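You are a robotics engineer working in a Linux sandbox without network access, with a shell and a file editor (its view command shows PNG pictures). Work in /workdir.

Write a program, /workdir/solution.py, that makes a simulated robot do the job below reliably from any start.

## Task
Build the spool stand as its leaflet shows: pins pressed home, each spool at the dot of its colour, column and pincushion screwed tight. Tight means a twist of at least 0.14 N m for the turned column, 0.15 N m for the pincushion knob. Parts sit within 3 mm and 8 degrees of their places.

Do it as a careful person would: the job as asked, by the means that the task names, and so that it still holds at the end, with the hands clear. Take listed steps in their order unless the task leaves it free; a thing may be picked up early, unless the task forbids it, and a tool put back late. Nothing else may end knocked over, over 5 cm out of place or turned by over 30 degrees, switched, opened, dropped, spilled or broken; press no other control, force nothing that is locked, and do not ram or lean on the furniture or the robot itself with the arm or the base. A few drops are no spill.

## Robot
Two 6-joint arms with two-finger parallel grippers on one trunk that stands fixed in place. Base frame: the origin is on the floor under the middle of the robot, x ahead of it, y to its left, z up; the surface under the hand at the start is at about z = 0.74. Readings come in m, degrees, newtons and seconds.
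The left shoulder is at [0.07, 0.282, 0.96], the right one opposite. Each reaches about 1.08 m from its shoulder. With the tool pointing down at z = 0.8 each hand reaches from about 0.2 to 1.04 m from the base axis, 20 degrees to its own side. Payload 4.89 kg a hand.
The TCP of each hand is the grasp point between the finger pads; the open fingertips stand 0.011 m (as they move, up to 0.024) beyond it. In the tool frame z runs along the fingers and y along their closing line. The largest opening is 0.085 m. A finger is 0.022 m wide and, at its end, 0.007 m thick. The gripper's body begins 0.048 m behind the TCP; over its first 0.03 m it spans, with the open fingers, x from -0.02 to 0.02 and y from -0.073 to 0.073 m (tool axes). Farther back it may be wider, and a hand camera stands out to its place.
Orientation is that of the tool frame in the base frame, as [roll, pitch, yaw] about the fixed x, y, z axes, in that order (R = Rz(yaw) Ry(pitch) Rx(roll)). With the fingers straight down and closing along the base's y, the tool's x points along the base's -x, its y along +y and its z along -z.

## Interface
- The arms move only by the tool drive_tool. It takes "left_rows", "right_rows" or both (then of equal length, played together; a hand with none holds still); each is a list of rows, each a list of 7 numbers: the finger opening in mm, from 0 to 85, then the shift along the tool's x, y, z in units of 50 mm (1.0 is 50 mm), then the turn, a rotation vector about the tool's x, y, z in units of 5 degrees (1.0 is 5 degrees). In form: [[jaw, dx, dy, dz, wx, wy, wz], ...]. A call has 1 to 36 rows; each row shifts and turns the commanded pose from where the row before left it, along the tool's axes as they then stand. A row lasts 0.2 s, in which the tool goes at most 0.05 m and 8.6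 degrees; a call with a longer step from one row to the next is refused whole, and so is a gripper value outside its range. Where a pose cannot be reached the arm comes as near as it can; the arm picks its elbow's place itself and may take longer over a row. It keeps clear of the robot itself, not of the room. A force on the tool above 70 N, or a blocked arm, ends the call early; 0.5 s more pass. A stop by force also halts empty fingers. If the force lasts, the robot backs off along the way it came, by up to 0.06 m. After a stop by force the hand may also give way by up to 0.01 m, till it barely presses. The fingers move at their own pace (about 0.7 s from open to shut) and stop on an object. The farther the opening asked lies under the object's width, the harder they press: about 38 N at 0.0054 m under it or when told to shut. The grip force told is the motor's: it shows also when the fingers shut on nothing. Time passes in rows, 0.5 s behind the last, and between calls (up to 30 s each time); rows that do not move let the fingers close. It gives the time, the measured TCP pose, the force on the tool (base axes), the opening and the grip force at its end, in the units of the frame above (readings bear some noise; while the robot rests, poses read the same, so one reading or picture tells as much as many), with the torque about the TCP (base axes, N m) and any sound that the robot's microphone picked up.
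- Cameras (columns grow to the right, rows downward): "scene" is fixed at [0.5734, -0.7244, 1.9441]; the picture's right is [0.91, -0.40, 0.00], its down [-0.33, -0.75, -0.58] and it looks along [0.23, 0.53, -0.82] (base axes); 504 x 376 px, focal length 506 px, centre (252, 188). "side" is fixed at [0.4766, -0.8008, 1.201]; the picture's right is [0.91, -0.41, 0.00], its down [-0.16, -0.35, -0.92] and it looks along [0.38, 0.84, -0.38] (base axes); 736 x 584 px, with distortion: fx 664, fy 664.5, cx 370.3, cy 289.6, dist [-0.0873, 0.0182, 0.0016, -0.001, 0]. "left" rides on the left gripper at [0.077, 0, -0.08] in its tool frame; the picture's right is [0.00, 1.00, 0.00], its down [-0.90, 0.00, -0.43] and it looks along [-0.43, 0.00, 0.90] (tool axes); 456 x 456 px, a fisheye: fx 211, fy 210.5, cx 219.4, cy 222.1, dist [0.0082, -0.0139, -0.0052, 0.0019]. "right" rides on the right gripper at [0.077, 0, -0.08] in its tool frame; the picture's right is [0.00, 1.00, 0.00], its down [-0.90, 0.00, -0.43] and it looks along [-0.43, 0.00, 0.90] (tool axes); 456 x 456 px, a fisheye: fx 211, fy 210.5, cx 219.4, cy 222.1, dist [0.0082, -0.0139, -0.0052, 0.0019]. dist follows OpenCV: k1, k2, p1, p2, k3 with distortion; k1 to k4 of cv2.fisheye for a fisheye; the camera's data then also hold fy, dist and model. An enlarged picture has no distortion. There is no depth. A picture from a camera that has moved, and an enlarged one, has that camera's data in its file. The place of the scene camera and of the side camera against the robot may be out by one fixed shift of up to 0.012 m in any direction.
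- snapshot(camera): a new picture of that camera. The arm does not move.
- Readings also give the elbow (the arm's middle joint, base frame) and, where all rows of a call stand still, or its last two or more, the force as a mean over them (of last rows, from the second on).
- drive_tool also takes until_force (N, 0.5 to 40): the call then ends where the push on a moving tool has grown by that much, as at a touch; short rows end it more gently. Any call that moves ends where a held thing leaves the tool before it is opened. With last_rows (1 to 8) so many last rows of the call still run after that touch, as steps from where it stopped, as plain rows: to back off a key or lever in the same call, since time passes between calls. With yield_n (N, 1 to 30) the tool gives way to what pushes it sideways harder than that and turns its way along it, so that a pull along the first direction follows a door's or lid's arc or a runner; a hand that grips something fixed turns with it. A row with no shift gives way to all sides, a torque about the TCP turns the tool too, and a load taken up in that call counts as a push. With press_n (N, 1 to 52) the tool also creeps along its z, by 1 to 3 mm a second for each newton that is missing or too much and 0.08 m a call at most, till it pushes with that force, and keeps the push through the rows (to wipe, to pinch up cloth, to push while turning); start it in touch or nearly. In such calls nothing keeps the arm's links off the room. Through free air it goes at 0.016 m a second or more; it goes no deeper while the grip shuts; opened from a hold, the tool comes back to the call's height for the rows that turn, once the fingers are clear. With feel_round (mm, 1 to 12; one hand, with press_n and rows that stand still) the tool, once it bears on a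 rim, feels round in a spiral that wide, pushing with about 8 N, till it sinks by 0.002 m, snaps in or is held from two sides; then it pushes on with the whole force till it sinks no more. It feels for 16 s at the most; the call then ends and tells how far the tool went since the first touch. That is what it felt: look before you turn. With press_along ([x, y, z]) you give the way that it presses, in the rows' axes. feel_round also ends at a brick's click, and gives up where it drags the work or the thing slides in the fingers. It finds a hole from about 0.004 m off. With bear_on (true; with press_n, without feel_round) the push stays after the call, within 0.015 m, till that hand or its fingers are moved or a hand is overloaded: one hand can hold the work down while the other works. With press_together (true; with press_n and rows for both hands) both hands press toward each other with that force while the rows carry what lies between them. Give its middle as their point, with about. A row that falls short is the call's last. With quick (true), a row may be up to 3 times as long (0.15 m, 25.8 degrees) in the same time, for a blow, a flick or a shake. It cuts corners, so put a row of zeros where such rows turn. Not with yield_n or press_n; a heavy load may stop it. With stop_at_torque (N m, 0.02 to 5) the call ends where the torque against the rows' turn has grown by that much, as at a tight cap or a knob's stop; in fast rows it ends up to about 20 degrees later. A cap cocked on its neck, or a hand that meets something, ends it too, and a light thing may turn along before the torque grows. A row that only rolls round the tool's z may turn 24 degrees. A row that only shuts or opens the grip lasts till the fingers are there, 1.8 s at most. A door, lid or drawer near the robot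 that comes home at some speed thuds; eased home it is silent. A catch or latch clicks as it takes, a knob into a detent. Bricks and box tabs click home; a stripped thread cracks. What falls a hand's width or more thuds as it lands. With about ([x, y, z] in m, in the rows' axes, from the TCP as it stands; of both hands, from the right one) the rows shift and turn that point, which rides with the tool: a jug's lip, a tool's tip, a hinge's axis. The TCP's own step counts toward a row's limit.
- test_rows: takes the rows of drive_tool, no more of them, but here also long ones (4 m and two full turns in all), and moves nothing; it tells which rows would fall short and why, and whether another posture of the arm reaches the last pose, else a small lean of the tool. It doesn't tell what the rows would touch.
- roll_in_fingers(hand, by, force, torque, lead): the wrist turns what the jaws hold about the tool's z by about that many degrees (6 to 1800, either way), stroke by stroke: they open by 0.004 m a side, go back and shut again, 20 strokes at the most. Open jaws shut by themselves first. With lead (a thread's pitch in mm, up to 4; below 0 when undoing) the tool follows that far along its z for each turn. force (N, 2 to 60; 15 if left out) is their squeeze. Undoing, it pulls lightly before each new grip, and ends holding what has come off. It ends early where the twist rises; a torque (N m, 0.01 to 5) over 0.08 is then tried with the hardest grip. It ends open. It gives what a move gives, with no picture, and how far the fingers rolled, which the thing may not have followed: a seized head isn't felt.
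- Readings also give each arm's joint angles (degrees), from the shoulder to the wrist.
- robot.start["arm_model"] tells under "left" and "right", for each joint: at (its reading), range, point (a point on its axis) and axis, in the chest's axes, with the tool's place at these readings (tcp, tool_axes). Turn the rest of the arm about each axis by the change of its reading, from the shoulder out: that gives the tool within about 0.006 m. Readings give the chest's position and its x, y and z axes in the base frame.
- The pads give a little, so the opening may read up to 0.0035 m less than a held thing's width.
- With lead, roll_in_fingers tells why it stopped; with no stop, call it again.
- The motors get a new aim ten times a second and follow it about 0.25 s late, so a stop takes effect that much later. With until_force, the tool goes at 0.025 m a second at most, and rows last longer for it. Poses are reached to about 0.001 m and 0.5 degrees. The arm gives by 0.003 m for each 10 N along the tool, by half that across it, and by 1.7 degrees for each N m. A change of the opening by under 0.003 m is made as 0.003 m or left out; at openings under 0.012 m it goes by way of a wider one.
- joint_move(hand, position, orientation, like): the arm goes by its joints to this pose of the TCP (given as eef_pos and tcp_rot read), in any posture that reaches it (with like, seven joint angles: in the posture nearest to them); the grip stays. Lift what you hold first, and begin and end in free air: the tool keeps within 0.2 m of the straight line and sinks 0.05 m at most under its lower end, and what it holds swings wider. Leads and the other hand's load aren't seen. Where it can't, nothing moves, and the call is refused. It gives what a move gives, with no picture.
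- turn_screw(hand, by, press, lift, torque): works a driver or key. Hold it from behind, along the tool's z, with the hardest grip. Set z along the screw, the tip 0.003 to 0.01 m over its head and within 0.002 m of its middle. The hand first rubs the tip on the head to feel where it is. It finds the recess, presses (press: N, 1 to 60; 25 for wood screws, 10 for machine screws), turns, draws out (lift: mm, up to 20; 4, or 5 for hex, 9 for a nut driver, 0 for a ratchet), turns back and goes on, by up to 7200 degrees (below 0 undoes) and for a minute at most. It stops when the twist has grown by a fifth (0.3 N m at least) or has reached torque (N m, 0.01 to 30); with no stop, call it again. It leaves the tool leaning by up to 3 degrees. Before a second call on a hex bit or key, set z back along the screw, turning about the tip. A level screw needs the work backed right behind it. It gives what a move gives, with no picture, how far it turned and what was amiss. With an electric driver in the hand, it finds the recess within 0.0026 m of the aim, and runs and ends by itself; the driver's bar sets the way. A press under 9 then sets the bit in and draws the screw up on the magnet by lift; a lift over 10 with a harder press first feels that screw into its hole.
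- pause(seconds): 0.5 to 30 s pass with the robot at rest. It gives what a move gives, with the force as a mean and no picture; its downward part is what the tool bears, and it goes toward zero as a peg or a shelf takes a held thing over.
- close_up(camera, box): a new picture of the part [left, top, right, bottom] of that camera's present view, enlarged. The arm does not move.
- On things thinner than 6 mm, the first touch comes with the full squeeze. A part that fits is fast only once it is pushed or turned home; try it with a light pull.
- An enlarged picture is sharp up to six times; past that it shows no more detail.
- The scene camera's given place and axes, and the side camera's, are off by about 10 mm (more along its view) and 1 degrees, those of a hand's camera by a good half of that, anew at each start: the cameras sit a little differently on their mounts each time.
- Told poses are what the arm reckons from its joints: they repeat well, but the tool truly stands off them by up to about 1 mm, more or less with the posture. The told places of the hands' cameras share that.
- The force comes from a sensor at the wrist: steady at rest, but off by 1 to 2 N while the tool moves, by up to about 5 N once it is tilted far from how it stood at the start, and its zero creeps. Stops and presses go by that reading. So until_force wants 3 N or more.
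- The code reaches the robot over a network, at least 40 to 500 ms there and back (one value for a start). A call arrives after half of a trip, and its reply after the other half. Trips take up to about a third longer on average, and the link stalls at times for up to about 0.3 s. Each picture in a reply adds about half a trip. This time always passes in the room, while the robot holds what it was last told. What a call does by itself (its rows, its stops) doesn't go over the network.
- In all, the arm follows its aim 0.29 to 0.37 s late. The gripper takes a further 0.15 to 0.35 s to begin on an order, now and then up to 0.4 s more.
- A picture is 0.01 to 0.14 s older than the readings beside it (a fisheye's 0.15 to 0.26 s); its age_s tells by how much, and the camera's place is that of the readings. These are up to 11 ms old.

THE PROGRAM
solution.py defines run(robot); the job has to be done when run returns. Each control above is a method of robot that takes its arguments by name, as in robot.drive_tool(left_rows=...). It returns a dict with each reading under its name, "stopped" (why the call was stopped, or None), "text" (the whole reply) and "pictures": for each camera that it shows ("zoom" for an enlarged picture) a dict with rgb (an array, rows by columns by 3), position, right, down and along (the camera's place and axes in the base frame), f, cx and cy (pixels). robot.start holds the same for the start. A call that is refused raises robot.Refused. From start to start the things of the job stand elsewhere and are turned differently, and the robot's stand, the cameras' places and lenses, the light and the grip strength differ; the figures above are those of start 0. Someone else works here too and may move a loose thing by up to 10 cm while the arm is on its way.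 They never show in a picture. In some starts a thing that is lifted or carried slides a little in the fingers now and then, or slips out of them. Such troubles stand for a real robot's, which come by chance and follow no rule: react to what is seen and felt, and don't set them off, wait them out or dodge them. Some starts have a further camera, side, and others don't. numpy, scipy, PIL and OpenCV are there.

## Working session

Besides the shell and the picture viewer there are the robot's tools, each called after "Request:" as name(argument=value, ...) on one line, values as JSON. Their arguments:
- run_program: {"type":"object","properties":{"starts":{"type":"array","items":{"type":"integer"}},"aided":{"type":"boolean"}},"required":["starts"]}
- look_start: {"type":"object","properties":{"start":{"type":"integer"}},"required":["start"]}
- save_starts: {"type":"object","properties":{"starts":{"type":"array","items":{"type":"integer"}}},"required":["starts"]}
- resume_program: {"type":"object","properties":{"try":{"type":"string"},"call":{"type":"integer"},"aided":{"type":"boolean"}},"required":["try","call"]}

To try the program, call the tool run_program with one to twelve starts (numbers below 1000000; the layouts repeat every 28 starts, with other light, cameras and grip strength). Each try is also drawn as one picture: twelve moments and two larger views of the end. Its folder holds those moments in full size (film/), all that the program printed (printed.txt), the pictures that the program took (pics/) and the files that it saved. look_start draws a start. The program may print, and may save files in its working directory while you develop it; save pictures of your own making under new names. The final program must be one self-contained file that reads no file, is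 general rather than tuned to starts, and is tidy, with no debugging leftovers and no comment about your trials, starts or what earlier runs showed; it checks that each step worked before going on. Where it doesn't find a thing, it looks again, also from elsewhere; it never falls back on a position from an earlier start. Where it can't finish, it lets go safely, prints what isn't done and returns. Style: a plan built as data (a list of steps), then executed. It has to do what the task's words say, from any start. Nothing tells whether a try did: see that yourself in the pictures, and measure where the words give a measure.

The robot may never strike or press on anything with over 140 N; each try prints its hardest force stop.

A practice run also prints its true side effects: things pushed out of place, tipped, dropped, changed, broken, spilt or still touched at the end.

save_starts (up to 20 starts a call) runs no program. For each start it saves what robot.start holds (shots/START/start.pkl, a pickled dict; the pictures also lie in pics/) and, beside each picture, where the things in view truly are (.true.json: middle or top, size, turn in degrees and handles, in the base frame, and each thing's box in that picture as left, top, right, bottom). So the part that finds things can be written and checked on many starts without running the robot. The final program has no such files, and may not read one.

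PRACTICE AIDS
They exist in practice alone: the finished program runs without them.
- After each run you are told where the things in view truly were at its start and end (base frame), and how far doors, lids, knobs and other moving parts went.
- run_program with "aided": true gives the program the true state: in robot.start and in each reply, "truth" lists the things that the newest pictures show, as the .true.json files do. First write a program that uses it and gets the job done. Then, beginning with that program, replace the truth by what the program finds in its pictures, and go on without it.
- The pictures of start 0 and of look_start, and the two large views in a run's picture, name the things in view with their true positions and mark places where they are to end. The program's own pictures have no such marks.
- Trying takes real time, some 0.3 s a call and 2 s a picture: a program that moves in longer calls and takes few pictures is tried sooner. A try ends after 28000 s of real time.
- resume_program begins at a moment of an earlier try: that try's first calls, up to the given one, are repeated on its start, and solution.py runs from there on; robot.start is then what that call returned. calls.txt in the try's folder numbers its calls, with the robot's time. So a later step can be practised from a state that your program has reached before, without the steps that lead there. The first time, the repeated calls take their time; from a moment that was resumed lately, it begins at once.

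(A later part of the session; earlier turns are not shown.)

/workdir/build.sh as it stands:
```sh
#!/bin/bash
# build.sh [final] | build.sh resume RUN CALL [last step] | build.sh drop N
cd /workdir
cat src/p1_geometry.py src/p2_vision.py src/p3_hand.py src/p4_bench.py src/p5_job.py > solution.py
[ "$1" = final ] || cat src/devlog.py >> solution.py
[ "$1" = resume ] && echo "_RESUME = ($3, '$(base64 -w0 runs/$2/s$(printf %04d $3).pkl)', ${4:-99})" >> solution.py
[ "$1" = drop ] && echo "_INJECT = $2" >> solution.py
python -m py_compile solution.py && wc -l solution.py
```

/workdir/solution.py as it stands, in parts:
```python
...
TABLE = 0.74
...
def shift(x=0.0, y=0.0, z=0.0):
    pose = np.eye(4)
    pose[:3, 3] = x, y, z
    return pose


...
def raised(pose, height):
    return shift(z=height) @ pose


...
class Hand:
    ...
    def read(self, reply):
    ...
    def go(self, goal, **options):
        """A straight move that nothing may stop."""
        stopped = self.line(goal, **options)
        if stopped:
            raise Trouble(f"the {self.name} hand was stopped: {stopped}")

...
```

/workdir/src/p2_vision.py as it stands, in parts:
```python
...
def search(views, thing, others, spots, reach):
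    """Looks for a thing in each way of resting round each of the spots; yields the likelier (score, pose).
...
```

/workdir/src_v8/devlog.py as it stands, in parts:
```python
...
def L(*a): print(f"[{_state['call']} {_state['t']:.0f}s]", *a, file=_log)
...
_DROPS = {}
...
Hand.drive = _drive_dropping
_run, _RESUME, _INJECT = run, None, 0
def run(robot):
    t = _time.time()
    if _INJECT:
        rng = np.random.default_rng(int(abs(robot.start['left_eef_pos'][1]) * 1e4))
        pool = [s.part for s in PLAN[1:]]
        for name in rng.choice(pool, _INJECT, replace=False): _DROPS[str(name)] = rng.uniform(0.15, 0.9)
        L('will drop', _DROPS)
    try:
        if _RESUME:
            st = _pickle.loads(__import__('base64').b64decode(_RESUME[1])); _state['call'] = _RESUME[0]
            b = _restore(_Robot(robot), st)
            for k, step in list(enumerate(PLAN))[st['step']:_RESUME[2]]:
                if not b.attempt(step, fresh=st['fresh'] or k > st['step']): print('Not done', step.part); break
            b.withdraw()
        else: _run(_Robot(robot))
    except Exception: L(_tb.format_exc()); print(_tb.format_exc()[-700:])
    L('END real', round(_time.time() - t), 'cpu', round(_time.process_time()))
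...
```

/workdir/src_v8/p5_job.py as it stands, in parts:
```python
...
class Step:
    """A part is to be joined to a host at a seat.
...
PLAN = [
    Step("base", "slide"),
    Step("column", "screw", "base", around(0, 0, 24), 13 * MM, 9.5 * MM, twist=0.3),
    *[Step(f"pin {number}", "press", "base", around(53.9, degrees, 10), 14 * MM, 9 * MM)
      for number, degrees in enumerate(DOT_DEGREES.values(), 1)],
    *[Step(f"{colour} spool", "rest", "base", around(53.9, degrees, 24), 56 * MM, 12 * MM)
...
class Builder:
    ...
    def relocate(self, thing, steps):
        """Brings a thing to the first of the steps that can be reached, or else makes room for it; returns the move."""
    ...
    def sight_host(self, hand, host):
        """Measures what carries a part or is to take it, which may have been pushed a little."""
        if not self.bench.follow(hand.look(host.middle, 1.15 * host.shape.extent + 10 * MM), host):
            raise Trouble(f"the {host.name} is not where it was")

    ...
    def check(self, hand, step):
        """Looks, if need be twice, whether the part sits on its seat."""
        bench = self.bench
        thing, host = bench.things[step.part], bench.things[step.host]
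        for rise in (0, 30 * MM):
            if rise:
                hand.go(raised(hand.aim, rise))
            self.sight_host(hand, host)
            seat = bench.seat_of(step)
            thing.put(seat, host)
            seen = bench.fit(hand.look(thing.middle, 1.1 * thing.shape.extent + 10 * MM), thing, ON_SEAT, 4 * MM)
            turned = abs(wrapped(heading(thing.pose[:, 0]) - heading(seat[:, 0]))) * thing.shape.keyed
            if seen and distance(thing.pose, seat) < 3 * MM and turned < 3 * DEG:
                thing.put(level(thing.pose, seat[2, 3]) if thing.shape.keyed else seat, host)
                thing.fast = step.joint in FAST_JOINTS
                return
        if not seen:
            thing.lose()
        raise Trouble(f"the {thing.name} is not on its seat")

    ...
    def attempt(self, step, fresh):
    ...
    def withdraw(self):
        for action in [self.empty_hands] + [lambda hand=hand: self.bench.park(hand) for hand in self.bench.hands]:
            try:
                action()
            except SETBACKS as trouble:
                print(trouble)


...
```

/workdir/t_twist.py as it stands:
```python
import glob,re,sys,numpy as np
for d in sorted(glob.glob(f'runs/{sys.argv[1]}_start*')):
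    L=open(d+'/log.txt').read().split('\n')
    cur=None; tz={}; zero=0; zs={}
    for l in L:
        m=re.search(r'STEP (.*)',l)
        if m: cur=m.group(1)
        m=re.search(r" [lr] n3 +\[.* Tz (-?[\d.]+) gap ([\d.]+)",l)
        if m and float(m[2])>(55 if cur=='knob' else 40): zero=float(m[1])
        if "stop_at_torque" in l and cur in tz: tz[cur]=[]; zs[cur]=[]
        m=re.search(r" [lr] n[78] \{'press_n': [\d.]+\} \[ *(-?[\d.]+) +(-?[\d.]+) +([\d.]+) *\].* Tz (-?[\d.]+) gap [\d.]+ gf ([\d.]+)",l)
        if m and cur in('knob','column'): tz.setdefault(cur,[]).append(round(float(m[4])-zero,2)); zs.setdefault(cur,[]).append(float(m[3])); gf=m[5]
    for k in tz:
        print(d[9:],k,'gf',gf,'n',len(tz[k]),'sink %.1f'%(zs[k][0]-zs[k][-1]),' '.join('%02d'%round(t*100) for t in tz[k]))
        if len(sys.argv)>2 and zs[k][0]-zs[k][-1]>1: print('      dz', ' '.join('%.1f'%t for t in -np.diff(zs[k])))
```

View /workdir/tmp/m.jpg

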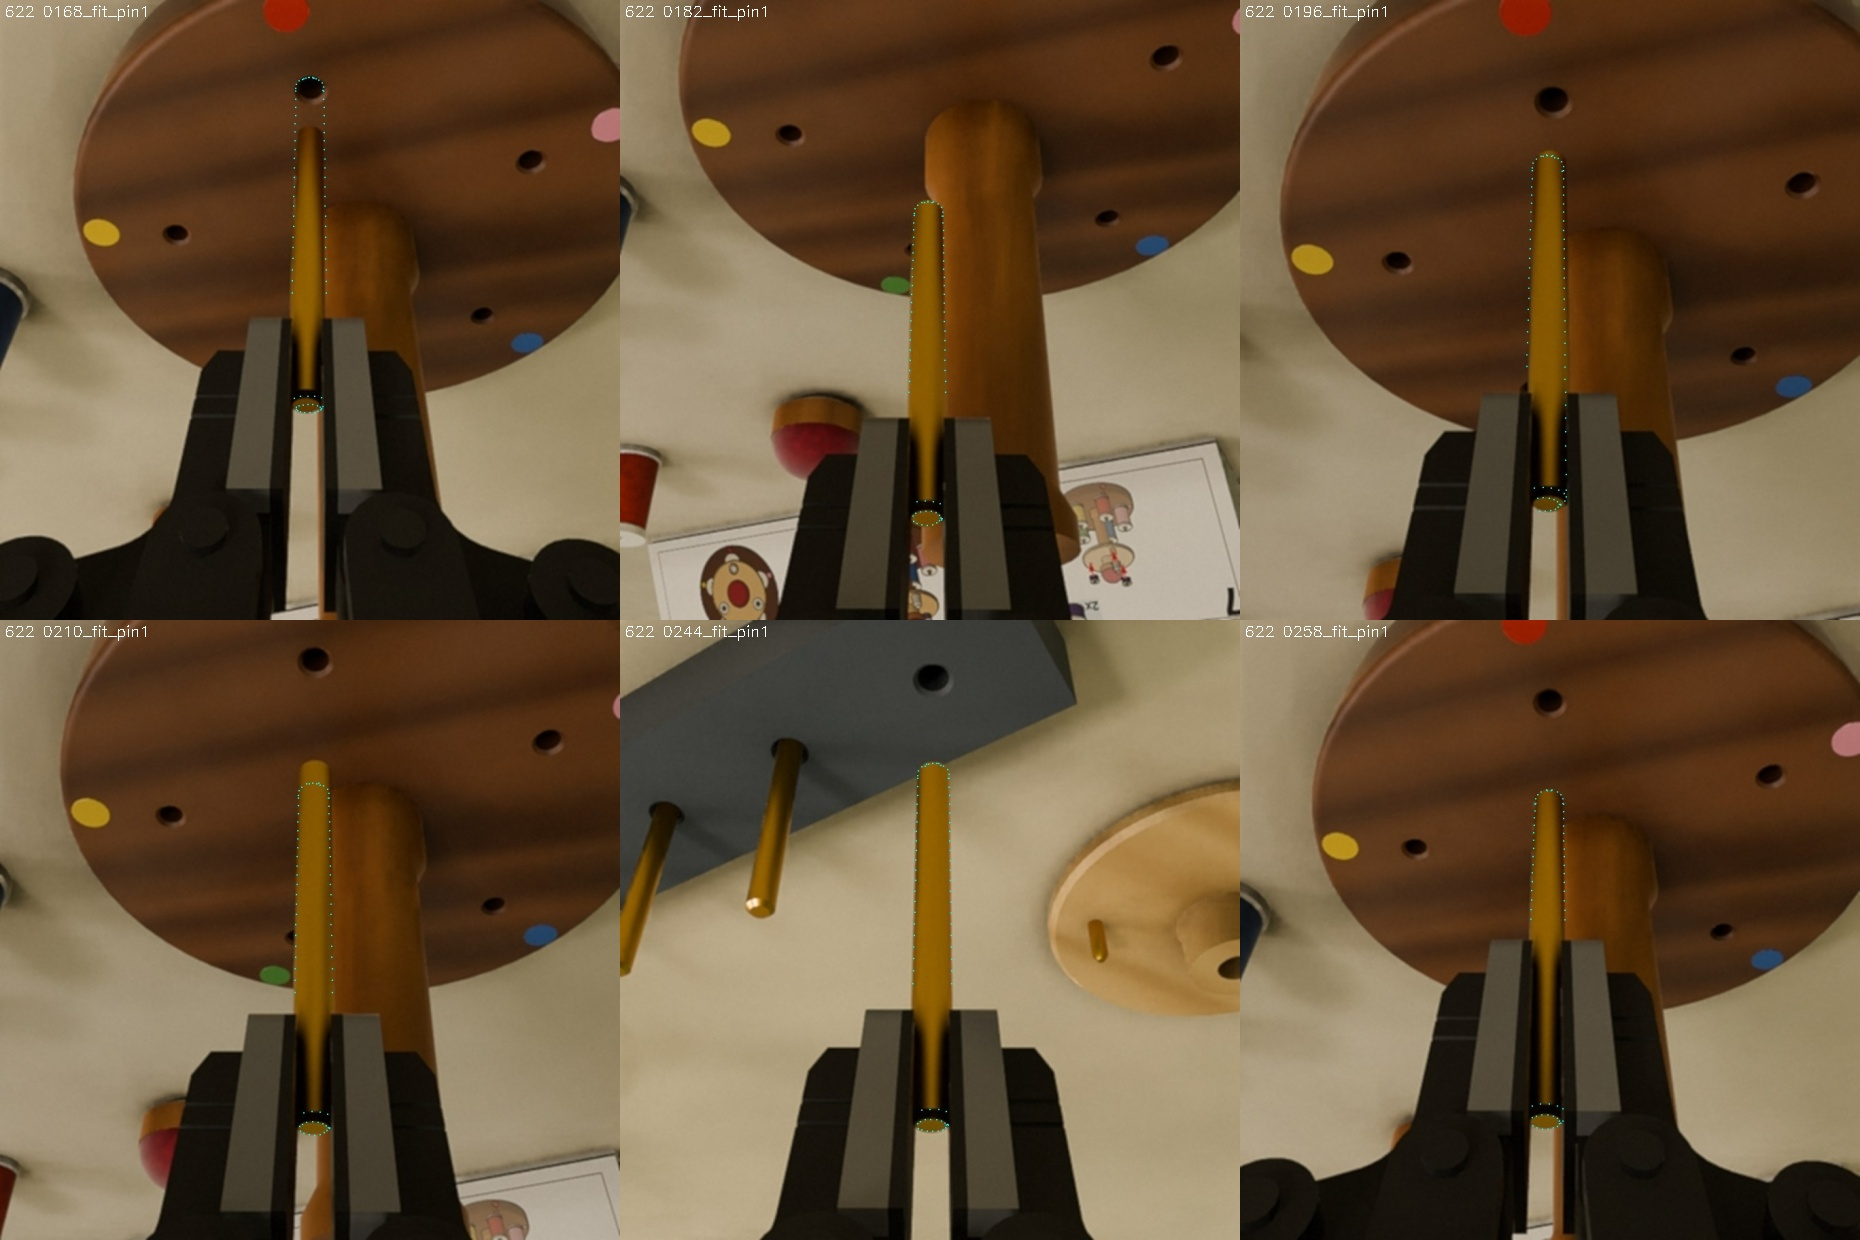

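```bash
cd /workdir; W=175 ./lg 026_start624 0 2000 | grep -B24 -A42 "not on its seat" | grep -v recognise; echo ------; W=175 ./lg 026_start629 0 2000 | grep "recognise bobbin\|TROUBLE\|STEP bobbin\|take bobbin\|settle bobbin"; echo -----;  W=175 ./lg 026_start623 0 2000 | grep -B8 -A22 "not where it was"
```

```text
[352 929s] r n1 [633.2 114.6 819.3] roll 131.8 F [ 0. -0.5 -0.2] Tz 0.01 gap 46.4 
[354 931s] fit base share 0.79 moved [-0.3 0.5 -0.1] turned [0. 0. 0.] at [629.2 60.1 752. ] 
[355 931s] fit pink spool share 0.95 moved [-0.2 -0.3 -0.1] turned [ 0. 0.2 -0. ] at [632.8 113.6 788.7] 
[355 931s] STEP deck
[355 931s] take deck left slant 0 for rest [629.2 60.1 880. ]
[358 950s] settle deck score 0.70 moved [-1. 0.9 -0.2] at [877.5 401.2 752.8] 
[359 952s] l n3 [877.8 400. 835.2] roll 149.4 F [-0.7 -0. 0.3] Tz 0.01 gap 43.9 
[360 954s] l n3 [877.8 400. 835.2] roll 149.4 F [-0.7 -0.1 0.3] Tz 0.01 gap 43.9 
[361 957s] l n14 {until_force: 5} [877.2 400.1 775.3] roll 149.6 F [-1.1 -0.4 0.7] Tz 0.0 gap 43.9 
[362 959s] l n1 [877.2 400.1 775.4] roll 149.6 F [-1.1 -0.4 1. ] Tz -0.01 gap 30.0 
[363 961s] l n5 [877.1 400. 805. ] roll 149.6 F [-1. 0.1 -0.9] Tz -0.01 gap 30.0 
[365 967s] fit deck in hand share 0.70 moved [-0.2 0.1 0.2] turned [-0. -0.3 -1.7] at [629. 59.5 962.4] 
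[366 967s] fit base share 0.92 moved [ 0.4 -0.2 0.2] turned [ 0. 0. -0.1] at [629.6 60. 752.2] 
[367 977s] l n3 [628.8 59.6 980.4] roll -3.1 F [-1.3 0.1 0.3] Tz 0.02 gap 29.6 
[368 978s] l n3 [628.8 59.6 980.4] roll -3.1 F [-1.6 0.2 0.3] Tz 0.02 gap 29.6 
[369 984s] l n26 {until_force: 4} [629.3 59.6 914.7] roll -3.2 F [-0.4 -0.4 1.9] Tz -0.01 gap 29.6 STOP25 force
[369 984s] left -1.2
[369 984s] release deck at [629.6 60. 880.2]
[370 985s] l n1 [629.3 59.6 914.7] roll -3.1 F [-0.6 -0.5 1.3] Tz 0.0 gap 43.9 
[372 988s] fit base share 0.95 moved [0.2 0.2 0.2] turned [0. 0. 0.] at [629.7 60.2 752.3] 
[373 988s] fit deck share 0.85 moved [ 0.2 -0.6 -1. ] turned [ 0. -0. 3.7] at [630. 59.6 892.2] 
[374 990s] l n3 [ 629. 59.5 1014.6] roll -3.2 F [-1. -0.6 0.5] Tz -0.01 gap 43.9 
[375 990s] fit base share 0.93 moved [-0.3 -0.3 0.2] turned [ 0. 0. -0.] at [629.5 59.8 752.5] 
[376 990s] fit deck share 0.83 moved [ 0.1 -0.5 -1.3] turned [ 0. -0. 3.7] at [629.6 59.3 892.1] 
[376 990s] TROUBLE the deck is not on its seat
[376 990s] PREPARE
[378 996s] l n1 [ 489.4 284.6 1180.6] roll 0.3 F [-0.7 -1.4 2.7] Tz 0.1 gap 85.2 
[387 1005s] r n1 [ 490.5 -283.6 1181. ] roll 0.5 F [ 0.8 -0.9 -1.3] Tz 0.05 gap 85.2 
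[393 1005s] fit base share 0.77 moved [0. 0.9 0. ] turned [ 0. 0. -0.1] at [629.5 60.7 752.5] 
[393 1005s] STEP deck
[393 1005s] take deck right slant 0 for rest [629.5 60.7 880.5]
[395 1016s] fit base share 0.83 moved [-0.2 -1. -0.1] turned [0. 0. 0.3] at [629.3 59.7 752.4] 
[396 1018s] r n3 [628.7 60. 984.9] roll 3.4 F [-0.2 -0.4 0.2] Tz 0.02 gap 44.5 
[397 1022s] r n17 {until_force: 5} [629.6 58.4 913.9] roll 2.8 F [-0. -0.4 0.2] Tz 0.02 gap 44.5 
[398 1023s] r n1 [629.4 58.9 914. ] roll 2.8 F [-0.4 1.1 0.1] Tz 0.02 gap 30.0 
[399 1025s] r n5 [629.4 58.9 943.9] roll 2.8 F [-0.3 -0.4 -1.1] Tz 0.0 gap 30.0 
[401 1027s] fit deck in hand share 0.88 moved [-0.2 0.2 0.2] turned [-0. -0. -0.2] at [629.7 60. 962.7] 
[402 1027s] fit base share 0.85 moved [ 0.3 -0.2 -0.1] turned [ 0. 0. -0.] at [629.6 59.5 752.3] 
[403 1038s] r n3 [629.8 58.8 980.7] roll 6.9 F [ 0.1 -0.2 -0.4] Tz 0.02 gap 30.0 
[404 1040s] r n3 [629.8 58.8 980.7] roll 6.9 F [ 0.1 -0.3 -0.4] Tz 0.02 gap 30.0 
[405 1046s] r n26 {until_force: 4} [629.6 59.2 913.9] roll 7.0 F [0.1 0. 0.7] Tz 0.01 gap 30.0 STOP25 force
[405 1046s] left -1.5
[405 1046s] release deck at [629.6 59.5 880.3]
[406 1047s] r n1 [629.6 59.1 914. ] roll 7.0 F [ 0.1 -0.1 0.2] Tz 0.02 gap 43.9 
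[408 1049s] fit base share 0.89 moved [-0.2 -0. -0.1] turned [0. 0. 0.] at [629.4 59.4 752.2] 
[409 1049s] fit deck share 0.84 moved [ 0.4 -0.1 -1.4] turned [ 0.1 -0.1 -0.3] at [629.9 59.3 891.8] 
[409 1049s] STEP knob
[409 1049s] take knob right slant 0 for screw [629.9 59.4 906. ]
[411 1057s] settle knob score 0.60 moved [-0.6 0.8 -0.4] at [ 695. -385.5 758.5] 
[412 1058s] r n3 [ 696.1 -386.4 837.9] roll 5.9 F [-0.4 -0.3 0.5] Tz 0.01 gap 62.0 
[413 1063s] r n17 {until_force: 5} [ 695.1 -385.8 767.5] roll 6.1 F [-0. -0.3 0.1] Tz 0.03 gap 62.0 
[414 1065s] r n1 [ 695.1 -385.8 767.5] roll 6.1 F [-0.1 -0.4 0.1] Tz 0.02 gap 48.0 
[415 1067s] r n5 [ 695.1 -385.6 797.2] roll 6.1 F [-0.1 -0.6 -0.5] Tz -0.01 gap 48.0 
[417 1073s] fit knob in hand share 0.82 moved [-0. 0.1 -0.1] turned [ 0. -0.2 0. ] at [628.7 59.6 969.4] 
[418 1073s] fit deck share 0.79 moved [ 0. 0.1 -0.7] turned [0. 0. 0.2] at [629.9 59.5 892.5] 
[419 1079s] r n3 [628.8 59.4 973.5] roll 6.8 F [ 0. -0.2 -0.2] Tz 0.0 gap 48.0 
[420 1080s] r n3 [628.8 59.4 973.5] roll 6.8 F [-0. -0.2 -0.2] Tz 0.0 gap 48.0 
[421 1083s] r n18 {until_force: 4} [629.5 59.8 939.8] roll 6.8 F [-0.1 -0.5 1.6] Tz 0.02 gap 48.0 STOP14 force
[421 1083s] left 6.8
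[422 1086s] r n9 {press_n: 6.84} [629.6 59.9 939.8] roll 6.7 F [-0.6 -0.8 5.8] Tz 0.02 gap 48.0 
------
[58 175s] recognise bobbin 1 0.52 [ 921.8 -301.3 745.7] tipped 0 
[58 175s] recognise bobbin 2 0.00 
[74 230s] recognise bobbin 2 0.00 
[90 262s] recognise bobbin 2 0.33 [ 903.4 -182.5 745.8] tipped 0 
[106 287s] recognise bobbin 2 0.00 
[513 1367s] STEP bobbin 1
[513 1367s] take bobbin 1 right slant 0 for rest [760.8 -3.8 886.6]
[516 1391s] settle bobbin 1 score 0.64 moved [-2.5 -1.2 0. ] at [ 919.3 -302.5 745.7] 
[531 1422s] STEP bobbin 2
[531 1422s] TROUBLE the bobbin 2 is nowhere to be seen
[551 1462s] settle bobbin 2 score 0.62 moved [ 2. 1.5 -0.1] at [ 901.4 -183.4 745.6] 
[551 1462s] recognise bobbin 2 1.00 [ 901.4 -183.4 745.6] tipped 0 
[551 1462s] STEP bobbin 2
[551 1462s] take bobbin 2 right slant -15 for rest [687.5 1.8 887.3]
[553 1468s] settle bobbin 2 score 0.62 moved [-0.4 -0.1 0.1] at [ 901. -183.5 745.7] 
-----
[86 274s] take column left slant 0 for screw [710.7 0.1 763.8]
[88 280s] settle column score 0.62 moved [-0.1 0.8 -0.3] at [609.9 180.8 815.7] 
[89 282s] l n3 [609.8 179.7 932. ] roll 2.2 F [0.1 0.1 0. ] Tz -0.02 gap 45.6 
[90 286s] l n17 {until_force: 5} [609.7 181.6 861.9] roll 1.9 F [0.1 0.2 0.2] Tz -0.01 gap 45.6 
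[91 288s] l n1 [609.7 181.6 862. ] roll 1.9 F [-0.1 0.2 0.5] Tz -0.03 gap 31.2 
[92 289s] l n5 [609.7 181.6 891.7] roll 1.9 F [-0.3 0.1 -0.8] Tz -0.01 gap 31.2 
[94 293s] fit column in hand share 0.82 moved [ 0.1 -0.1 -0. ] turned [ 0.3 -0.1 0.1] at [710.7 -0.5 888. ] 
[95 293s] fit base share 0.23 moved [0. 0. 0.] turned [0. 0. 0.] at [710.7 0.1 751.8] 
[95 293s] TROUBLE the base is not where it was
[95 293s] PREPARE
[110 316s] recognise leaflet 1.00 [1092.3 -238.1 781.1] tipped 0 
[110 316s] recognise base 0.85 [761.6 -15.8 752.1] tipped 0 
[110 316s] recognise rack 1.00 [747.3 240. 752.7] tipped 0 
[110 316s] recognise deck 1.00 [967.4 324.1 752.7] tipped 0 
[110 316s] recognise red spool 1.00 [ 862.3 -286.1 764.4] tipped 0 
[110 316s] recognise yellow spool 1.00 [ 786.4 -203.2 764.4] tipped 0 
[110 316s] recognise green spool 1.00 [ 827.9 -366.3 764.4] tipped 0 
[110 316s] recognise blue spool 1.00 [ 928.5 -196.6 764.5] tipped 0 
[110 316s] recognise pink spool 1.00 [ 662.5 -174.2 764.5] tipped 0 
[110 316s] recognise knob 1.00 [951.3 -25.3 758.3] tipped 0 
[110 316s] recognise bobbin 1 1.00 [ 601.4 -187.3 745.6] tipped 0 
[110 316s] recognise bobbin 2 1.00 [ 615.7 -312.2 745.7] tipped 0 
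[110 316s] recognise thimble 1.00 [ 793.5 -270.2 751.3] tipped 0 
[111 338s] l n5 [ 360.7 440.2 1330.2] roll -30.2 F [-0.4 0.1 -0.6] Tz -0.02 gap 31.2 
[114 348s] fit column in hand share 0.83 moved [-0.3 -0. 0.1] turned [ 0. -0.1 -0. ] at [610.2 150.2 850.6] 
[115 357s] l n3 [610.2 150.6 892.4] roll 2.6 F [-0. -0. -0.3] Tz 0.01 gap 31.2 
[116 358s] l n3 [610.2 150.6 892.4] roll 2.6 F [-0.1 -0. -0.2] Tz 0.01 gap 31.2 
[117 362s] l n15 {until_force: 4} [610.3 150.2 862.1] roll 2.6 F [ 0.3 -0.2 0.6] Tz -0.02 gap 31.2 STOP13 force
[117 362s] left -0.3
[117 362s] release column at [610. 150. 740.]
[118 363s] l n1 [609.7 150. 862.1] roll 2.7 F [-0. -0.1 0.3] Tz -0.01 gap 46.1 
```

```bash
cd /workdir; OMP_NUM_THREADS=1 python t_twist.py 026; grep -h "END real" runs/026_*/log.txt
```

```text
start622 column gf 33.2 n 11 sink 0.2 13 15 18 19 22 22 23 25 25 23 41
start622 knob gf 33.2 n 9 sink -0.2 06 07 11 10 15 14 18 20 27
start623 column gf 35.0 n 8 sink 0.6 21 23 24 22 22 23 28 34
start623 knob gf 35.0 n 11 sink 0.2 04 08 07 08 14 14 16 19 22 22 27
start624 column gf 37.2 n 11 sink 0.3 15 15 17 18 24 23 26 23 24 25 41
start624 knob gf 37.2 n 10 sink 0.2 08 07 09 10 14 15 15 18 24 27
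start625 column gf 41.6 n 9 sink 0.1 15 16 18 19 23 23 22 23 41
start625 knob gf 41.6 n 10 sink 0.2 08 08 09 13 12 16 20 21 24 31
start626 column gf 38.5 n 10 sink 0.1 14 17 16 19 20 23 22 22 22 30
start626 knob gf 38.5 n 14 sink 1.0 06 07 09 14 11 13 18 17 05 15 23 24 21 34
start627 column gf 40.5 n 11 sink 0.3 17 19 17 23 20 24 24 23 28 27 37
start627 knob gf 40.5 n 10 sink 0.2 07 06 08 08 11 13 16 21 22 25
start628 column gf 35.4 n 10 sink 0.2 14 17 18 18 21 21 23 23 23 34
start628 knob gf 35.4 n 9 sink 0.2 08 09 05 10 13 14 21 24 25
start629 column gf 29.6 n 8 sink 0.3 18 19 21 22 23 23 24 38
start629 knob gf 29.6 n 14 sink 0.9 06 07 09 10 10 11 17 17 18 21 19 06 23 27
start630 column gf 38.1 n 11 sink 0.1 13 11 16 16 18 19 18 22 24 23 32
start630 knob gf 38.1 n 9 sink 0.0 07 08 10 09 12 20 18 22 25
start631 column gf 28.5 n 7 sink 0.2 18 16 23 24 24 21 31
start631 knob gf 28.5 n 8 sink -0.1 08 08 10 10 12 13 18 26
start632 column gf 21.9 n 15 sink 1.6 16 19 17 22 21 23 19 25 23 23 20 14 20 26 32
start632 knob gf 21.9 n 10 sink 0.5 07 07 08 09 11 11 18 19 19 27
start633 column gf 27.2 n 6 sink 0.3 20 22 23 22 21 32
start633 knob gf 27.2 n 8 sink 0.1 10 14 13 16 19 23 23 27
[598 1662s] END real 4180 cpu 407
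[547 1395s] END real 3841 cpu 434
[561 1419s] END real 3705 cpu 417
[515 1497s] END real 3686 cpu 361
[909 2426s] END real 5311 cpu 793
[549 1376s] END real 3670 cpu 421
[493 1292s] END real 3427 cpu 361
[584 1542s] END real 3774 cpu 380
[511 1359s] END real 3601 cpu 358
[528 1510s] END real 3781 cpu 361
[530 1375s] END real 3559 cpu 387
[576 1439s] END real 3806 cpu 435
```

```bash
cd /workdir; ls runs/026_start626/s05[6-9]* runs/026_start626/s06*; sed -n '578,582p;618,622p' runs/026_start626/calls.txt | cut -c1-150; ./build.sh resume 026_start626 580
```

```text
runs/026_start626/s0572.pkl
runs/026_start626/s0580.pkl
runs/026_start626/s0603.pkl
runs/026_start626/s0620.pkl
runs/026_start626/s0643.pkl
578 1461.4 s drive_tool
579 1463.1 s drive_tool
580 1466.4 s drive_tool
581 1467.7 s drive_tool
582 1469.8 s drive_tool
618 1571.9 s drive_tool
619 1580.6 s drive_tool
620 1580.7 s close_up
621 1589.0 s drive_tool
622 1592.1 s drive_tool
2005 solution.py
```

Request:
resume_program(try="026_start626", call=580, aided=false)

```text
start 626: the program ran to its end; ended at 1649 s after 71 calls; force stops 0; side effects: none; picture: runs/027_start626/film.png
truly, at the start (base frame, m): spool stand base middle [0.747, -0.01, 0.758], turned 94.0 degrees; red quilting spool middle [0.958, -0.402, 0.765], turned -36.0 degrees; yellow quilting spool middle [0.891, -0.029, 0.765], turned 18.0 degrees; green quilting spool middle [0.819, -0.482, 0.765], turned -138.0 degrees; blue quilting spool middle [0.787, -0.181, 0.765], turned -23.0 degrees; pink quilting spool middle [0.773, -0.328, 0.765], turned 0.0 degrees; bobbin deck middle [0.91, 0.343, 0.753], turned 21.0 degrees; steel thimble middle [0.976, -0.043, 0.751], turned -43.0 degrees; full bobbin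 middle [1.048, -0.111, 0.746], turned -124.0 degrees; full bobbin middle [0.702, -0.396, 0.746], turned 32.0 degrees; turned column middle [0.963, 0.128, 0.756], turned -1.0 degrees; pincushion knob middle [1.03, -0.178, 0.759], turned -59.0 degrees; brass spool pin middle [0.738, 0.329, 0.781], turned -165.0 degrees; brass spool pin middle [0.748, 0.29, 0.781], turned -165.0 degrees; brass spool pin middle [0.758, 0.252, 0.781], turned -165.0 degrees; brass spool pin middle [0.769, 0.213, 0.781], turned -165.0 degrees
truly, at the end (base frame, m): spool stand base middle [0.748, -0.012, 0.758], turned 93.0 degrees; red quilting spool middle [0.803, -0.009, 0.789], turned 0.0 degrees; yellow quilting spool middle [0.763, 0.041, 0.789], turned -79.0 degrees; green quilting spool middle [0.703, 0.018, 0.789], turned -126.0 degrees; blue quilting spool middle [0.707, -0.045, 0.789], turned 1.0 degrees; pink quilting spool middle [0.768, -0.062, 0.789], turned 111.0 degrees; bobbin deck middle [0.749, -0.012, 0.892], turned 92.0 degrees; steel thimble middle [0.792, -0.009, 0.898], turned 164.0 degrees; full bobbin middle [0.729, -0.05, 0.893], turned -77.0 degrees; full bobbin middle [0.726, 0.024, 0.893], turned -11.0 degrees; turned column middle [0.748, -0.012, 0.84], turned -57.0 degrees; pincushion knob middle [0.749, -0.012, 0.924], turned -79.0 degrees; brass spool pin middle [0.768, -0.062, 0.785], turned -81.0 degrees; brass spool pin middle [0.706, -0.045, 0.785], turned 129.0 degrees; brass spool pin middle [0.703, 0.018, 0.785], turned -109.0 degrees; brass spool pin middle [0.763, 0.041, 0.785], turned -166.0 degrees
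```

```bash
cd /workdir; W=170 ./lg 027_start626 580 700 | grep -v "score 0.[123]"
```

```text
[580 0s] PREPARE
[581 1468s] r n1 [812.6 71.6 946.5] roll -14.5 F [ 0.3 1.3 -0.1] Tz -0.05 gap 19.8 
[585 1482s] l n1 [ 467.2 239.9 1180.7] roll 7.4 F [-1. -0.9 0.5] Tz 0.03 gap 85.1 
[594 1492s] r n1 [ 466.9 -240. 1179.4] roll 7.5 F [0.1 0.9 0.8] Tz -0.05 gap 85.1 
[600 1492s] recognise leaflet 1.00 [1118.9 -274.9 779.5] tipped 0 
[600 1492s] fit base share 0.79 moved [-0.2 -0.1 0. ] turned [ 0. 0. -0.1] at [748.5 -11.9 752.2] 
[600 1492s] recognise base 1.00 [748.5 -11.9 752.2] tipped 0 
[600 1492s] recognise rack 1.00 [757.8 250.9 752.3] tipped 0 
[603 1533s] settle thimble score 0.64 moved [ 0. -0.5 -0. ] at [913.6 162.8 749.7] 
[603 1533s] settle thimble score 0.42 moved [-0.2 0.1 -0.1] at [911.3 160.3 751. ] 
[603 1533s] settle thimble score 0.44 moved [ 2.5 -0.3 -0.1] at [911.3 160.4 751.1] 
[603 1533s] settle thimble score 0.40 moved [ 19. -10.8 0. ] at [894.9 170.9 774.9] 
[603 1533s] recognise thimble 1.00 [913.6 162.8 749.7] tipped 90 
[603 1533s] STEP thimble
[603 1533s] take thimble left slant 90 for stand [649.9 114.9 749.7]
[605 1540s] settle thimble score 0.66 moved [-0. -0.5 0.3] at [913.7 162.3 750. ] 
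[606 1541s] l n3 [906.5 161.6 834.7] roll 17.9 F [-0.5 -0.3 0.7] Tz 0.0 gap 33.3 
[607 1545s] l n16 {until_force: 5} [906.3 161.9 764.7] roll 17.9 F [-0.6 -0.1 0.7] Tz 0.0 gap 33.3 
[608 1546s] l n1 [906.3 161.9 764.7] roll 17.9 F [-0.8 -0. 0.8] Tz 0.0 gap 22.7 
[609 1548s] l n5 [906.1 162. 794.7] roll 17.9 F [-0.1 -0.2 0.4] Tz -0.01 gap 22.7 
[611 1553s] fit thimble in hand share 0.79 moved [-2.8 -0.4 4.1] turned [-0.1 10.2 0.5] at [638.8 117.3 779.9] 
[612 1556s] l n4 [646.8 131.5 796.1] roll -106.5 F [ 0.1 -0.6 0.8] Tz -0.02 gap 22.7 
[613 1558s] l n3 [646.7 131.4 796.1] roll -106.4 F [ 0.3 -0.4 0.9] Tz 0.0 gap 22.7 
[614 1561s] l n14 {until_force: 4} [646.1 132. 765.5] roll -106.5 F [-0.1 0.1 1.7] Tz 0.01 gap 22.7 STOP13 force
[614 1561s] left -0.8
[614 1561s] release thimble at [649.9 114.9 749.7]
[615 1562s] l n1 [646. 132.1 765.5] roll -106.5 F [-0.1 0.3 0.9] Tz 0.01 gap 33.6 
[616 1564s] take thimble right slant -30 for stand [610. 120. 740.]
[619 1580s] settle thimble score 0.64 moved [ 2.3 2.1 -0.1] at [642.2 121.7 749.6] 
[620 1582s] r n3 [624.3 126.8 827.4] roll -116.7 F [0. 2.2 0.9] Tz -0.29 gap 30.7 
[621 1584s] r n3 [624.2 126.9 827.4] roll -116.7 F [-0.1 2.2 0.8] Tz -0.3 gap 30.7 
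[622 1587s] r n15 {until_force: 5} [624.2 126.4 767.1] roll -116.7 F [-0.6 1.7 1.2] Tz -0.22 gap 30.7 
[623 1589s] r n1 [624.1 126.4 767.1] roll -116.7 F [-0.6 1.6 1.2] Tz -0.2 gap 18.9 
[624 1590s] r n5 [624.2 126.5 796.5] roll -116.7 F [0. 1.6 0.5] Tz -0.26 gap 18.9 
[626 1596s] fit thimble in hand share 0.97 moved [-0.2 0. 0. ] turned [-0. -0.5 0. ] at [610. 119.6 786.4] 
[627 1599s] r n3 [594.1 109.7 798.7] roll 3.1 F [-0.1 1.6 -0.2] Tz -0.12 gap 18.9 
[628 1600s] r n3 [594.1 109.7 798.8] roll 3.1 F [-0.2 1.7 -0.1] Tz -0.11 gap 18.9 
[629 1604s] r n14 {until_force: 4} [594.4 110.1 768.9] roll 3.1 F [0.3 1.8 0.2] Tz -0.11 gap 18.9 STOP13 force
[629 1604s] left 0.1
[629 1604s] release thimble at [610. 120. 740.]
[630 1605s] r n1 [594.4 110. 768.8] roll 3.1 F [ 0.2 1.5 -0.2] Tz -0.11 gap 32.3 
[631 1607s] take thimble right slant 0 for rest [791.5 -9.9 886.8]
[633 1613s] settle thimble score 0.64 moved [ 0.1 -0.4 -0.1] at [610.1 119.6 751. ] 
[634 1614s] r n3 [609.4 120.4 836.7] roll 6.3 F [0.2 0.2 0.4] Tz 0.02 gap 32.3 
[635 1618s] r n17 {until_force: 5} [610.1 120.5 766.1] roll 6.3 F [-0.2 0.1 0.4] Tz 0.0 gap 32.3 
[636 1620s] r n1 [610.1 120.5 766.2] roll 5.8 F [-0.5 0.2 0.4] Tz 0.0 gap 18.9 
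[637 1621s] r n5 [609.7 120.2 795.9] roll 5.8 F [-0. 0.3 0.4] Tz 0.0 gap 18.9 
[639 1626s] fit thimble in hand share 1.00 moved [-0.1 0. -0. ] turned [ 0.1 -0.5 0. ] at [792. -9.7 949.4] 
[640 1626s] fit deck share 0.69 moved [ 0.3 -0.4 -0. ] turned [ 0. 0. -0.1] at [748.8 -12.3 891.8] 
[641 1630s] r n3 [792.3 -9.8 959.5] roll 16.9 F [-0.3 0.2 0.5] Tz 0.0 gap 18.9 
[642 1631s] r n3 [792.3 -9.8 959.6] roll 16.9 F [-0.5 0.2 0.6] Tz 0.01 gap 18.9 
[643 1635s] r n20 {until_force: 4} [792.3 -9.8 913.1] roll 16.9 F [-0.2 -0.2 1.7] Tz 0.02 gap 18.9 STOP18 force
[643 1635s] left 0.0
[643 1635s] release thimble at [791.8 -10.3 886.7]
[644 1637s] r n1 [792.2 -9.8 913.1] roll 16.9 F [0.2 0. 0.7] Tz 0.02 gap 32.3 
[646 1639s] fit deck share 0.68 moved [-0.1 -0.2 0.1] turned [ 0. 0. -3.] at [748.7 -12.5 891.9] 
[647 1639s] fit thimble share 0.88 moved [0.2 3.1 0.4] turned [-0. -0.6 -0. ] at [791.9 -9.6 898.4] 
[648 1641s] r n3 [ 791.7 -9.9 1013. ] roll 16.9 F [-0.3 -0.1 0.1] Tz 0.01 gap 32.3 
[649 1641s] fit deck share 0.72 moved [ 0.1 -0.2 0.1] turned [0. 0. 5.8] at [748.8 -12.6 892.1] 
[650 1641s] fit thimble share 0.92 moved [ 0.4 -1.2 0.5] turned [-0.1 -0.7 -0. ] at [792. -9.8 898.6] 
[651 1649s] END real 193 cpu 50
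```

```bash
cd /workdir; for d in runs/025_start* runs/026_start* runs/019_start*; do echo -n "${d: -3}: "; awk '/STEP bobbin 1/{f=1} f' $d/log.txt | grep "fit deck\|fit thimble share\|fit bobbin . share" | sed -E 's/.*fit (deck) share ([0-9.]+) moved \[[^]]*\] turned \[ *[-0-9.]+ +[-0-9.]+ +([-0-9.]+) *\].*/d\3/; s/.*fit (t|b)[a-z]+ [0-9]? ?share ([0-9.]+) moved \[ *([-0-9.]+) +([-0-9.]+) .*/\1(\3,\4)/' | tr '\n' ' ' | cut -c1-200; echo; done | grep -v "^$"
```

```text
610: d-0.1 d-0. b(0.5,0.2) d0.3 d0.1 b(-0.2,0.4) d-0.2 d-2.8 t(2.1,0.) 
611: d-0. d-0. b(0.3,-0.1) d0.3 d-0.4 b(0.4,0.1) d-0. d0.3 t(-0.2,0.6) 
612: d0. d-0.1 b(-0.1,0.5) d0. d-0. b(0.1,-0.1) d0. d0.2 t(-0.,0.5) 
613: d0.1 d-0.1 b(-0.1,0.) d0. d-0.1 b(0.5,0.2) d0.1 d-2.4 t(-1.7,0.5) 
614: d-0. d0. b(-0.3,-0.3) d0. d-0.1 b(-0.2,0.3) d0.1 d-4.6 t(-2.6,-1.6) d4.6 t(-0.1,0.8) 
615: d-0.1 d-0. b(-0.1,0.4) d0.2 d-0.1 b(0.2,0.3) d-0. d-2.9 t(2.6,-0.) 
616: d0.1 d0. b(0.,-0.3) d0. d0.1 b(0.1,0.5) d-0.3 d-1.5 t(1.5,-0.3) 
617: d-0. d0.1 b(0.2,0.2) d-0.1 d0.1 b(0.1,0.3) d0.1 d0. t(0.5,0.3) 
618: d0.2 d-0.1 b(0.2,0.3) d0. d-0.1 b(0.,0.2) d0. d-3.1 t(2.5,0.8) 
619: d-0.1 d0.1 b(-0.2,0.5) d-0. d0.1 b(0.,0.5) d0. d0. t(0.5,0.1) 
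620: d-0. d-0.1 b(0.3,-0.1) d-0.1 d-0. b(0.4,-0.) d-0.1 d-3. t(2.4,-0.4) 
621: d-0.2 d0.2 b(-0.4,-0.1) d-0.1 d-0. b(0.4,0.1) d0. d-3. t(1.1,-2.) 
622: d-0.1 d-0. b(0.4,0.1) d0.2 d-0. b(0.2,0.4) d-0. d0.3 t(-0.4,-0.4) 
623: d0.1 d0. b(0.3,-0.4) d0.2 d-0.3 b(-0.3,0.1) d0.2 d1.5 t(-0.5,-1.2) 
624: d-0.1 d0.4 b(-0.9,-0.) d-0.2 d-0.1 b(0.2,-0.2) d0. d-4.1 t(-0.8,-2.8) d1.4 t(-0.4,-1.7) 
625: d-0.1 d0.1 b(0.4,0.2) d0.2 d-0. b(-0.2,-0.3) d0.1 d-3.1 t(-0.8,1.9) 
626: d-0.3 d0.4 b(0.4,0.2) d-0. d0.1 b(0.2,0.3) d2.7 
627: d0. d0.1 b(0.2,0.2) d0. d-0. b(-0.2,0.5) d-0.3 d0.1 t(0.6,0.5) 
628: d-0.1 d-0.1 b(0.2,0.2) d-0. d-0.1 b(-0.1,-0.7) d0.1 d-1.2 t(1.2,0.4) 
629: d-0.1 d-0. b(-0.2,-0.1) d0.1 d-0.1 b(0.3,-0.5) d0. d1.6 t(-0.6,0.2) 
630: d-0.2 d0.1 b(0.3,0.3) d-0. d-0. b(-0.2,0.5) d0.1 d3.7 t(3.,0.4) d-3.8 t(0.3,-0.5) 
631: d-0.2 d-0. b(0.2,-0.4) d-0. d-0. b(0.,0.4) d-0. d-4. t(-2.5,-2.1) d3.9 t(-0.7,0.3) 
632: d-0.1 d-0. b(0.2,0.3) d0.2 d-2.9 b(-1.4,1.5) d2.9 d-0.5 t(-0.2,0.) 
633: d-0.1 d0. b(0.1,-0.) d0. d-0.2 b(0.5,0.2) d0.3 d2.2 t(2.4,-0.3) 
525: d-0.4 d0. b(0.,-0.2) d0.2 d0.2 b(-0.2,-0.2) d-0. d-0. t(0.4,0.2) 
529: d-0.2 d-0.1 b(0.4,0.) d0.2 d0.1 b(-0.1,-0.4) d0.1 d1. t(0.2,-0.4) 
600: d-0. d-0. b(0.2,0.3) d-0.1 d-0.1 b(-0.2,-0.6) d0. d3.3 t(-2.6,-0.9) 
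601: d-0.2 d-0. b(-0.,0.6) d0.2 d-0.1 b(0.4,0.1) d0.2 d0.9 t(-1.,0.7) 
602: d0.3 d-0. b(-0.,0.4) d0.1 d-0.1 b(0.3,0.3) d-0.1 d-0. t(0.6,-0.4) 
603: d-0.1 d0. b(0.1,-0.5) d0.1 d-0. b(0.2,-0.) d-0.1 d-0.9 t(0.,-1.1) 
604: d-0.1 d-0.1 b(0.3,0.5) d0.1 d0.1 b(-0.1,0.3) d-0. d4. t(0.5,2.9) 
605: d-0.2 d0.2 b(0.2,-0.2) d-0. d-0.4 b(0.5,0.1) d0.5 d-2.5 t(-1.8,0.4) 
606: d0.1 d0. b(0.,0.4) d-0.1 d0.5 b(-0.5,-0.3) d-0.3 d-2.8 t(-0.6,2.6) 
607: d0.3 d-0.1 b(-0.3,-0.) d-0.3 d-0. b(0.2,0.4) d0.1 d0. t(-0.5,0.1) 
608: d0. d0.1 b(0.5,0.1) d-0.1 d-0.1 b(0.3,-0.4) d0.1 d3. t(-2.1,-0.2) 
609: d0.2 d-0. b(-0.2,0.2) d0.1 d-0. b(0.1,0.3) d-0. d-2. t(0.,-2.) 
```

```bash
cd /workdir; cat > t_chk.py <<'E'
import glob,re,numpy as np
out={}
for d in sorted(glob.glob('runs/02[56]_start*')+glob.glob('runs/019_start*')):
    rel=None
    for l in open(d+'/log.txt'):
        if m:=re.search(r' release (.*?) at \[(.*?)\]',l): rel=(m[1],np.array(m[2].split(),float))
        elif 'take' in l or 'TROUBLE' in l or 'PREPARE' in l: rel=None
        elif rel and (m:=re.search(r'fit %s share (\S+) .* at \[(.*?)\]'%rel[0],l)) and 'in hand' not in l:
            if rel[0]=='deck' or True:
                e=np.array(m[2].split(),float)[:2]-rel[1][:2]; out.setdefault(rel[0].split()[-1] if 'spool' in rel[0] else rel[0].split()[0],[]).append((np.linalg.norm(e),d[-3:]))
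            rel=None
for k,v in out.items():
    v.sort(); print(k,len(v),'med %.1f'%v[len(v)//2][0],[(round(a,1),b) for a,b in v[-4:]])
E
python t_chk.py
```

```text
column 36 med 0.4 [(np.float64(1.0), '606'), (np.float64(1.0), '617'), (np.float64(1.1), '525'), (np.float64(1.2), '612')]
pin 182 med 0.4 [(np.float64(1.3), '622'), (np.float64(1.3), '610'), (np.float64(1.4), '618'), (np.float64(1.4), '630')]
spool 180 med 0.5 [(np.float64(1.0), '603'), (np.float64(1.1), '630'), (np.float64(1.1), '612'), (np.float64(1.2), '615')]
deck 38 med 0.5 [(np.float64(0.9), '612'), (np.float64(1.0), '627'), (np.float64(1.1), '610'), (np.float64(1.5), '630')]
knob 36 med 0.8 [(np.float64(1.3), '617'), (np.float64(1.3), '602'), (np.float64(1.5), '613'), (np.float64(1.6), '607')]
bobbin 72 med 0.4 [(np.float64(0.7), '601'), (np.float64(0.7), '610'), (np.float64(0.8), '621'), (np.float64(0.9), '610')]
thimble 35 med 0.6 [(np.float64(1.0), '601'), (np.float64(1.0), '633'), (np.float64(1.1), '621'), (np.float64(1.1), '613')]
```

```bash
cd /workdir; python - <<'E'
s=open('src/p5_job.py').read()
s=s.replace('''                hand.go(raised(hand.aim, rise))
            self.sight_host(hand, host)
            seat''','''                hand.go(raised(hand.aim, rise))
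                self.sight_host(hand, host)
            seat''')
s=s.replace('"""Looks, if need be twice, whether the part sits on its seat."""','"""Looks whether the part sits on its seat; if need be again, from higher up and at its host as well."""')
open('src/p5_job.py','w').write(s)
s=open('src/devlog.py').read()
s=s.replace('''            b.withdraw()
        else:''','''            for name, (x, y), share in _CYCLE:
                thing, step = b.bench.things[name], next(s for s in PLAN if s.part == name)
                _DROPS[name] = share; L('CYCLE', name, x, y, share)
                try: b.relocate(thing, [Step(name, 'stand', None, shift(x, y, TABLE))]); print('no drop')
                except Trouble as e: print('cycle', e)
                ok = b.attempt(step, fresh=False); print(name, x, y, share, ok)
                if not ok or _time.time() - t > 1500: break
            b.withdraw()
        else:''')
s=s.replace("_run, _RESUME, _INJECT = run, None, 0","_run, _RESUME, _INJECT, _CYCLE = run, None, 0, []")
open('src/devlog.py','w').write(s)
E
./build.sh resume 026_start626 580; echo "_CYCLE = [('thimble',(.85,-.3),.12),('thimble',(.7,-.3),.3),('bobbin 1',(.8,-.3),.25),('thimble',(.9,-.2),.45),('bobbin 2',(.75,-.3),.4),('thimble',(.62,-.25),.2),('thimble',(.8,-.35),.7)]" >> solution.py
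```

```text
2012 solution.py
```

Request:
resume_program(try="026_start626", call=580, aided=false)

```text
start 626: the program ran to its end; ended at 3306 s after 909 calls; force stops 0; side effects: none; picture: runs/028_start626/film.png
truly, at the start (base frame, m): spool stand base middle [0.747, -0.01, 0.758], turned 94.0 degrees; red quilting spool middle [0.958, -0.402, 0.765], turned -36.0 degrees; yellow quilting spool middle [0.891, -0.029, 0.765], turned 18.0 degrees; green quilting spool middle [0.819, -0.482, 0.765], turned -138.0 degrees; blue quilting spool middle [0.787, -0.181, 0.765], turned -23.0 degrees; pink quilting spool middle [0.773, -0.328, 0.765], turned 0.0 degrees; bobbin deck middle [0.91, 0.343, 0.753], turned 21.0 degrees; steel thimble middle [0.976, -0.043, 0.751], turned -43.0 degrees; full bobbin middle [1.048, -0.111, 0.746], turned -124.0 degrees; full bobbin middle [0.702, -0.396, 0.746], turned 32.0 degrees; turned column middle [0.963, 0.128, 0.756], turned -1.0 degrees; pincushion knob middle [1.03, -0.178, 0.759], turned -59.0 degrees; brass spool pin middle [0.738, 0.329, 0.781], turned -165.0 degrees; brass spool pin middle [0.748, 0.29, 0.781], turned -165.0 degrees; brass spool pin middle [0.758, 0.252, 0.781], turned -165.0 degrees; brass spool pin middle [0.769, 0.213, 0.781], turned -165.0 degrees
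truly, at the end (base frame, m): spool stand base middle [0.749, -0.011, 0.758], turned 93.0 degrees; red quilting spool middle [0.803, -0.008, 0.789], turned 1.0 degrees; yellow quilting spool middle [0.762, 0.042, 0.789], turned -79.0 degrees; green quilting spool middle [0.703, 0.018, 0.789], turned -126.0 degrees; blue quilting spool middle [0.707, -0.045, 0.789], turned 1.0 degrees; pink quilting spool middle [0.769, -0.061, 0.789], turned 111.0 degrees; bobbin deck middle [0.749, -0.011, 0.892], turned 93.0 degrees; steel thimble middle [0.791, -0.009, 0.898], turned 114.0 degrees; full bobbin middle [0.762, -0.151, 0.75], turned -158.0 degrees; full bobbin middle [0.726, 0.025, 0.893], turned 115.0 degrees; turned column middle [0.749, -0.011, 0.84], turned -57.0 degrees; pincushion knob middle [0.749, -0.011, 0.924], turned -78.0 degrees; brass spool pin middle [0.768, -0.061, 0.785], turned -80.0 degrees; brass spool pin middle [0.707, -0.045, 0.785], turned 129.0 degrees
thimble: the thimble slipped out of the fingers
cycle the thimble slipped out of the fingers
thimble 0.85 -0.3 0.12 True
cycle the thimble slipped out of the fingers
thimble 0.7 -0.3 0.3 True
cycle the bobbin 1 slipped out of the fingers
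bobbin 1 0.8 -0.3 0.25 True
cycle the thimble slipped out of the fingers
thimble 0.9 -0.2 0.45 True
cycle the bobbin 2 slipped out of the fingers
bobbin 2: the fingers missed the bobbin 2
bobbin 2: the fingers missed the bobbin 2
bobbin 2: the fingers missed the bobbin 2
bobbin 2: the fingers missed the bobbin 2
bobbin 2: the fingers missed the bobbin 2
bobbin 2: the fingers missed the bobbin 2
bobbin 2: the fingers missed the bobbin 2
bobbin 2 0.75 -0.3 0.4 False
```

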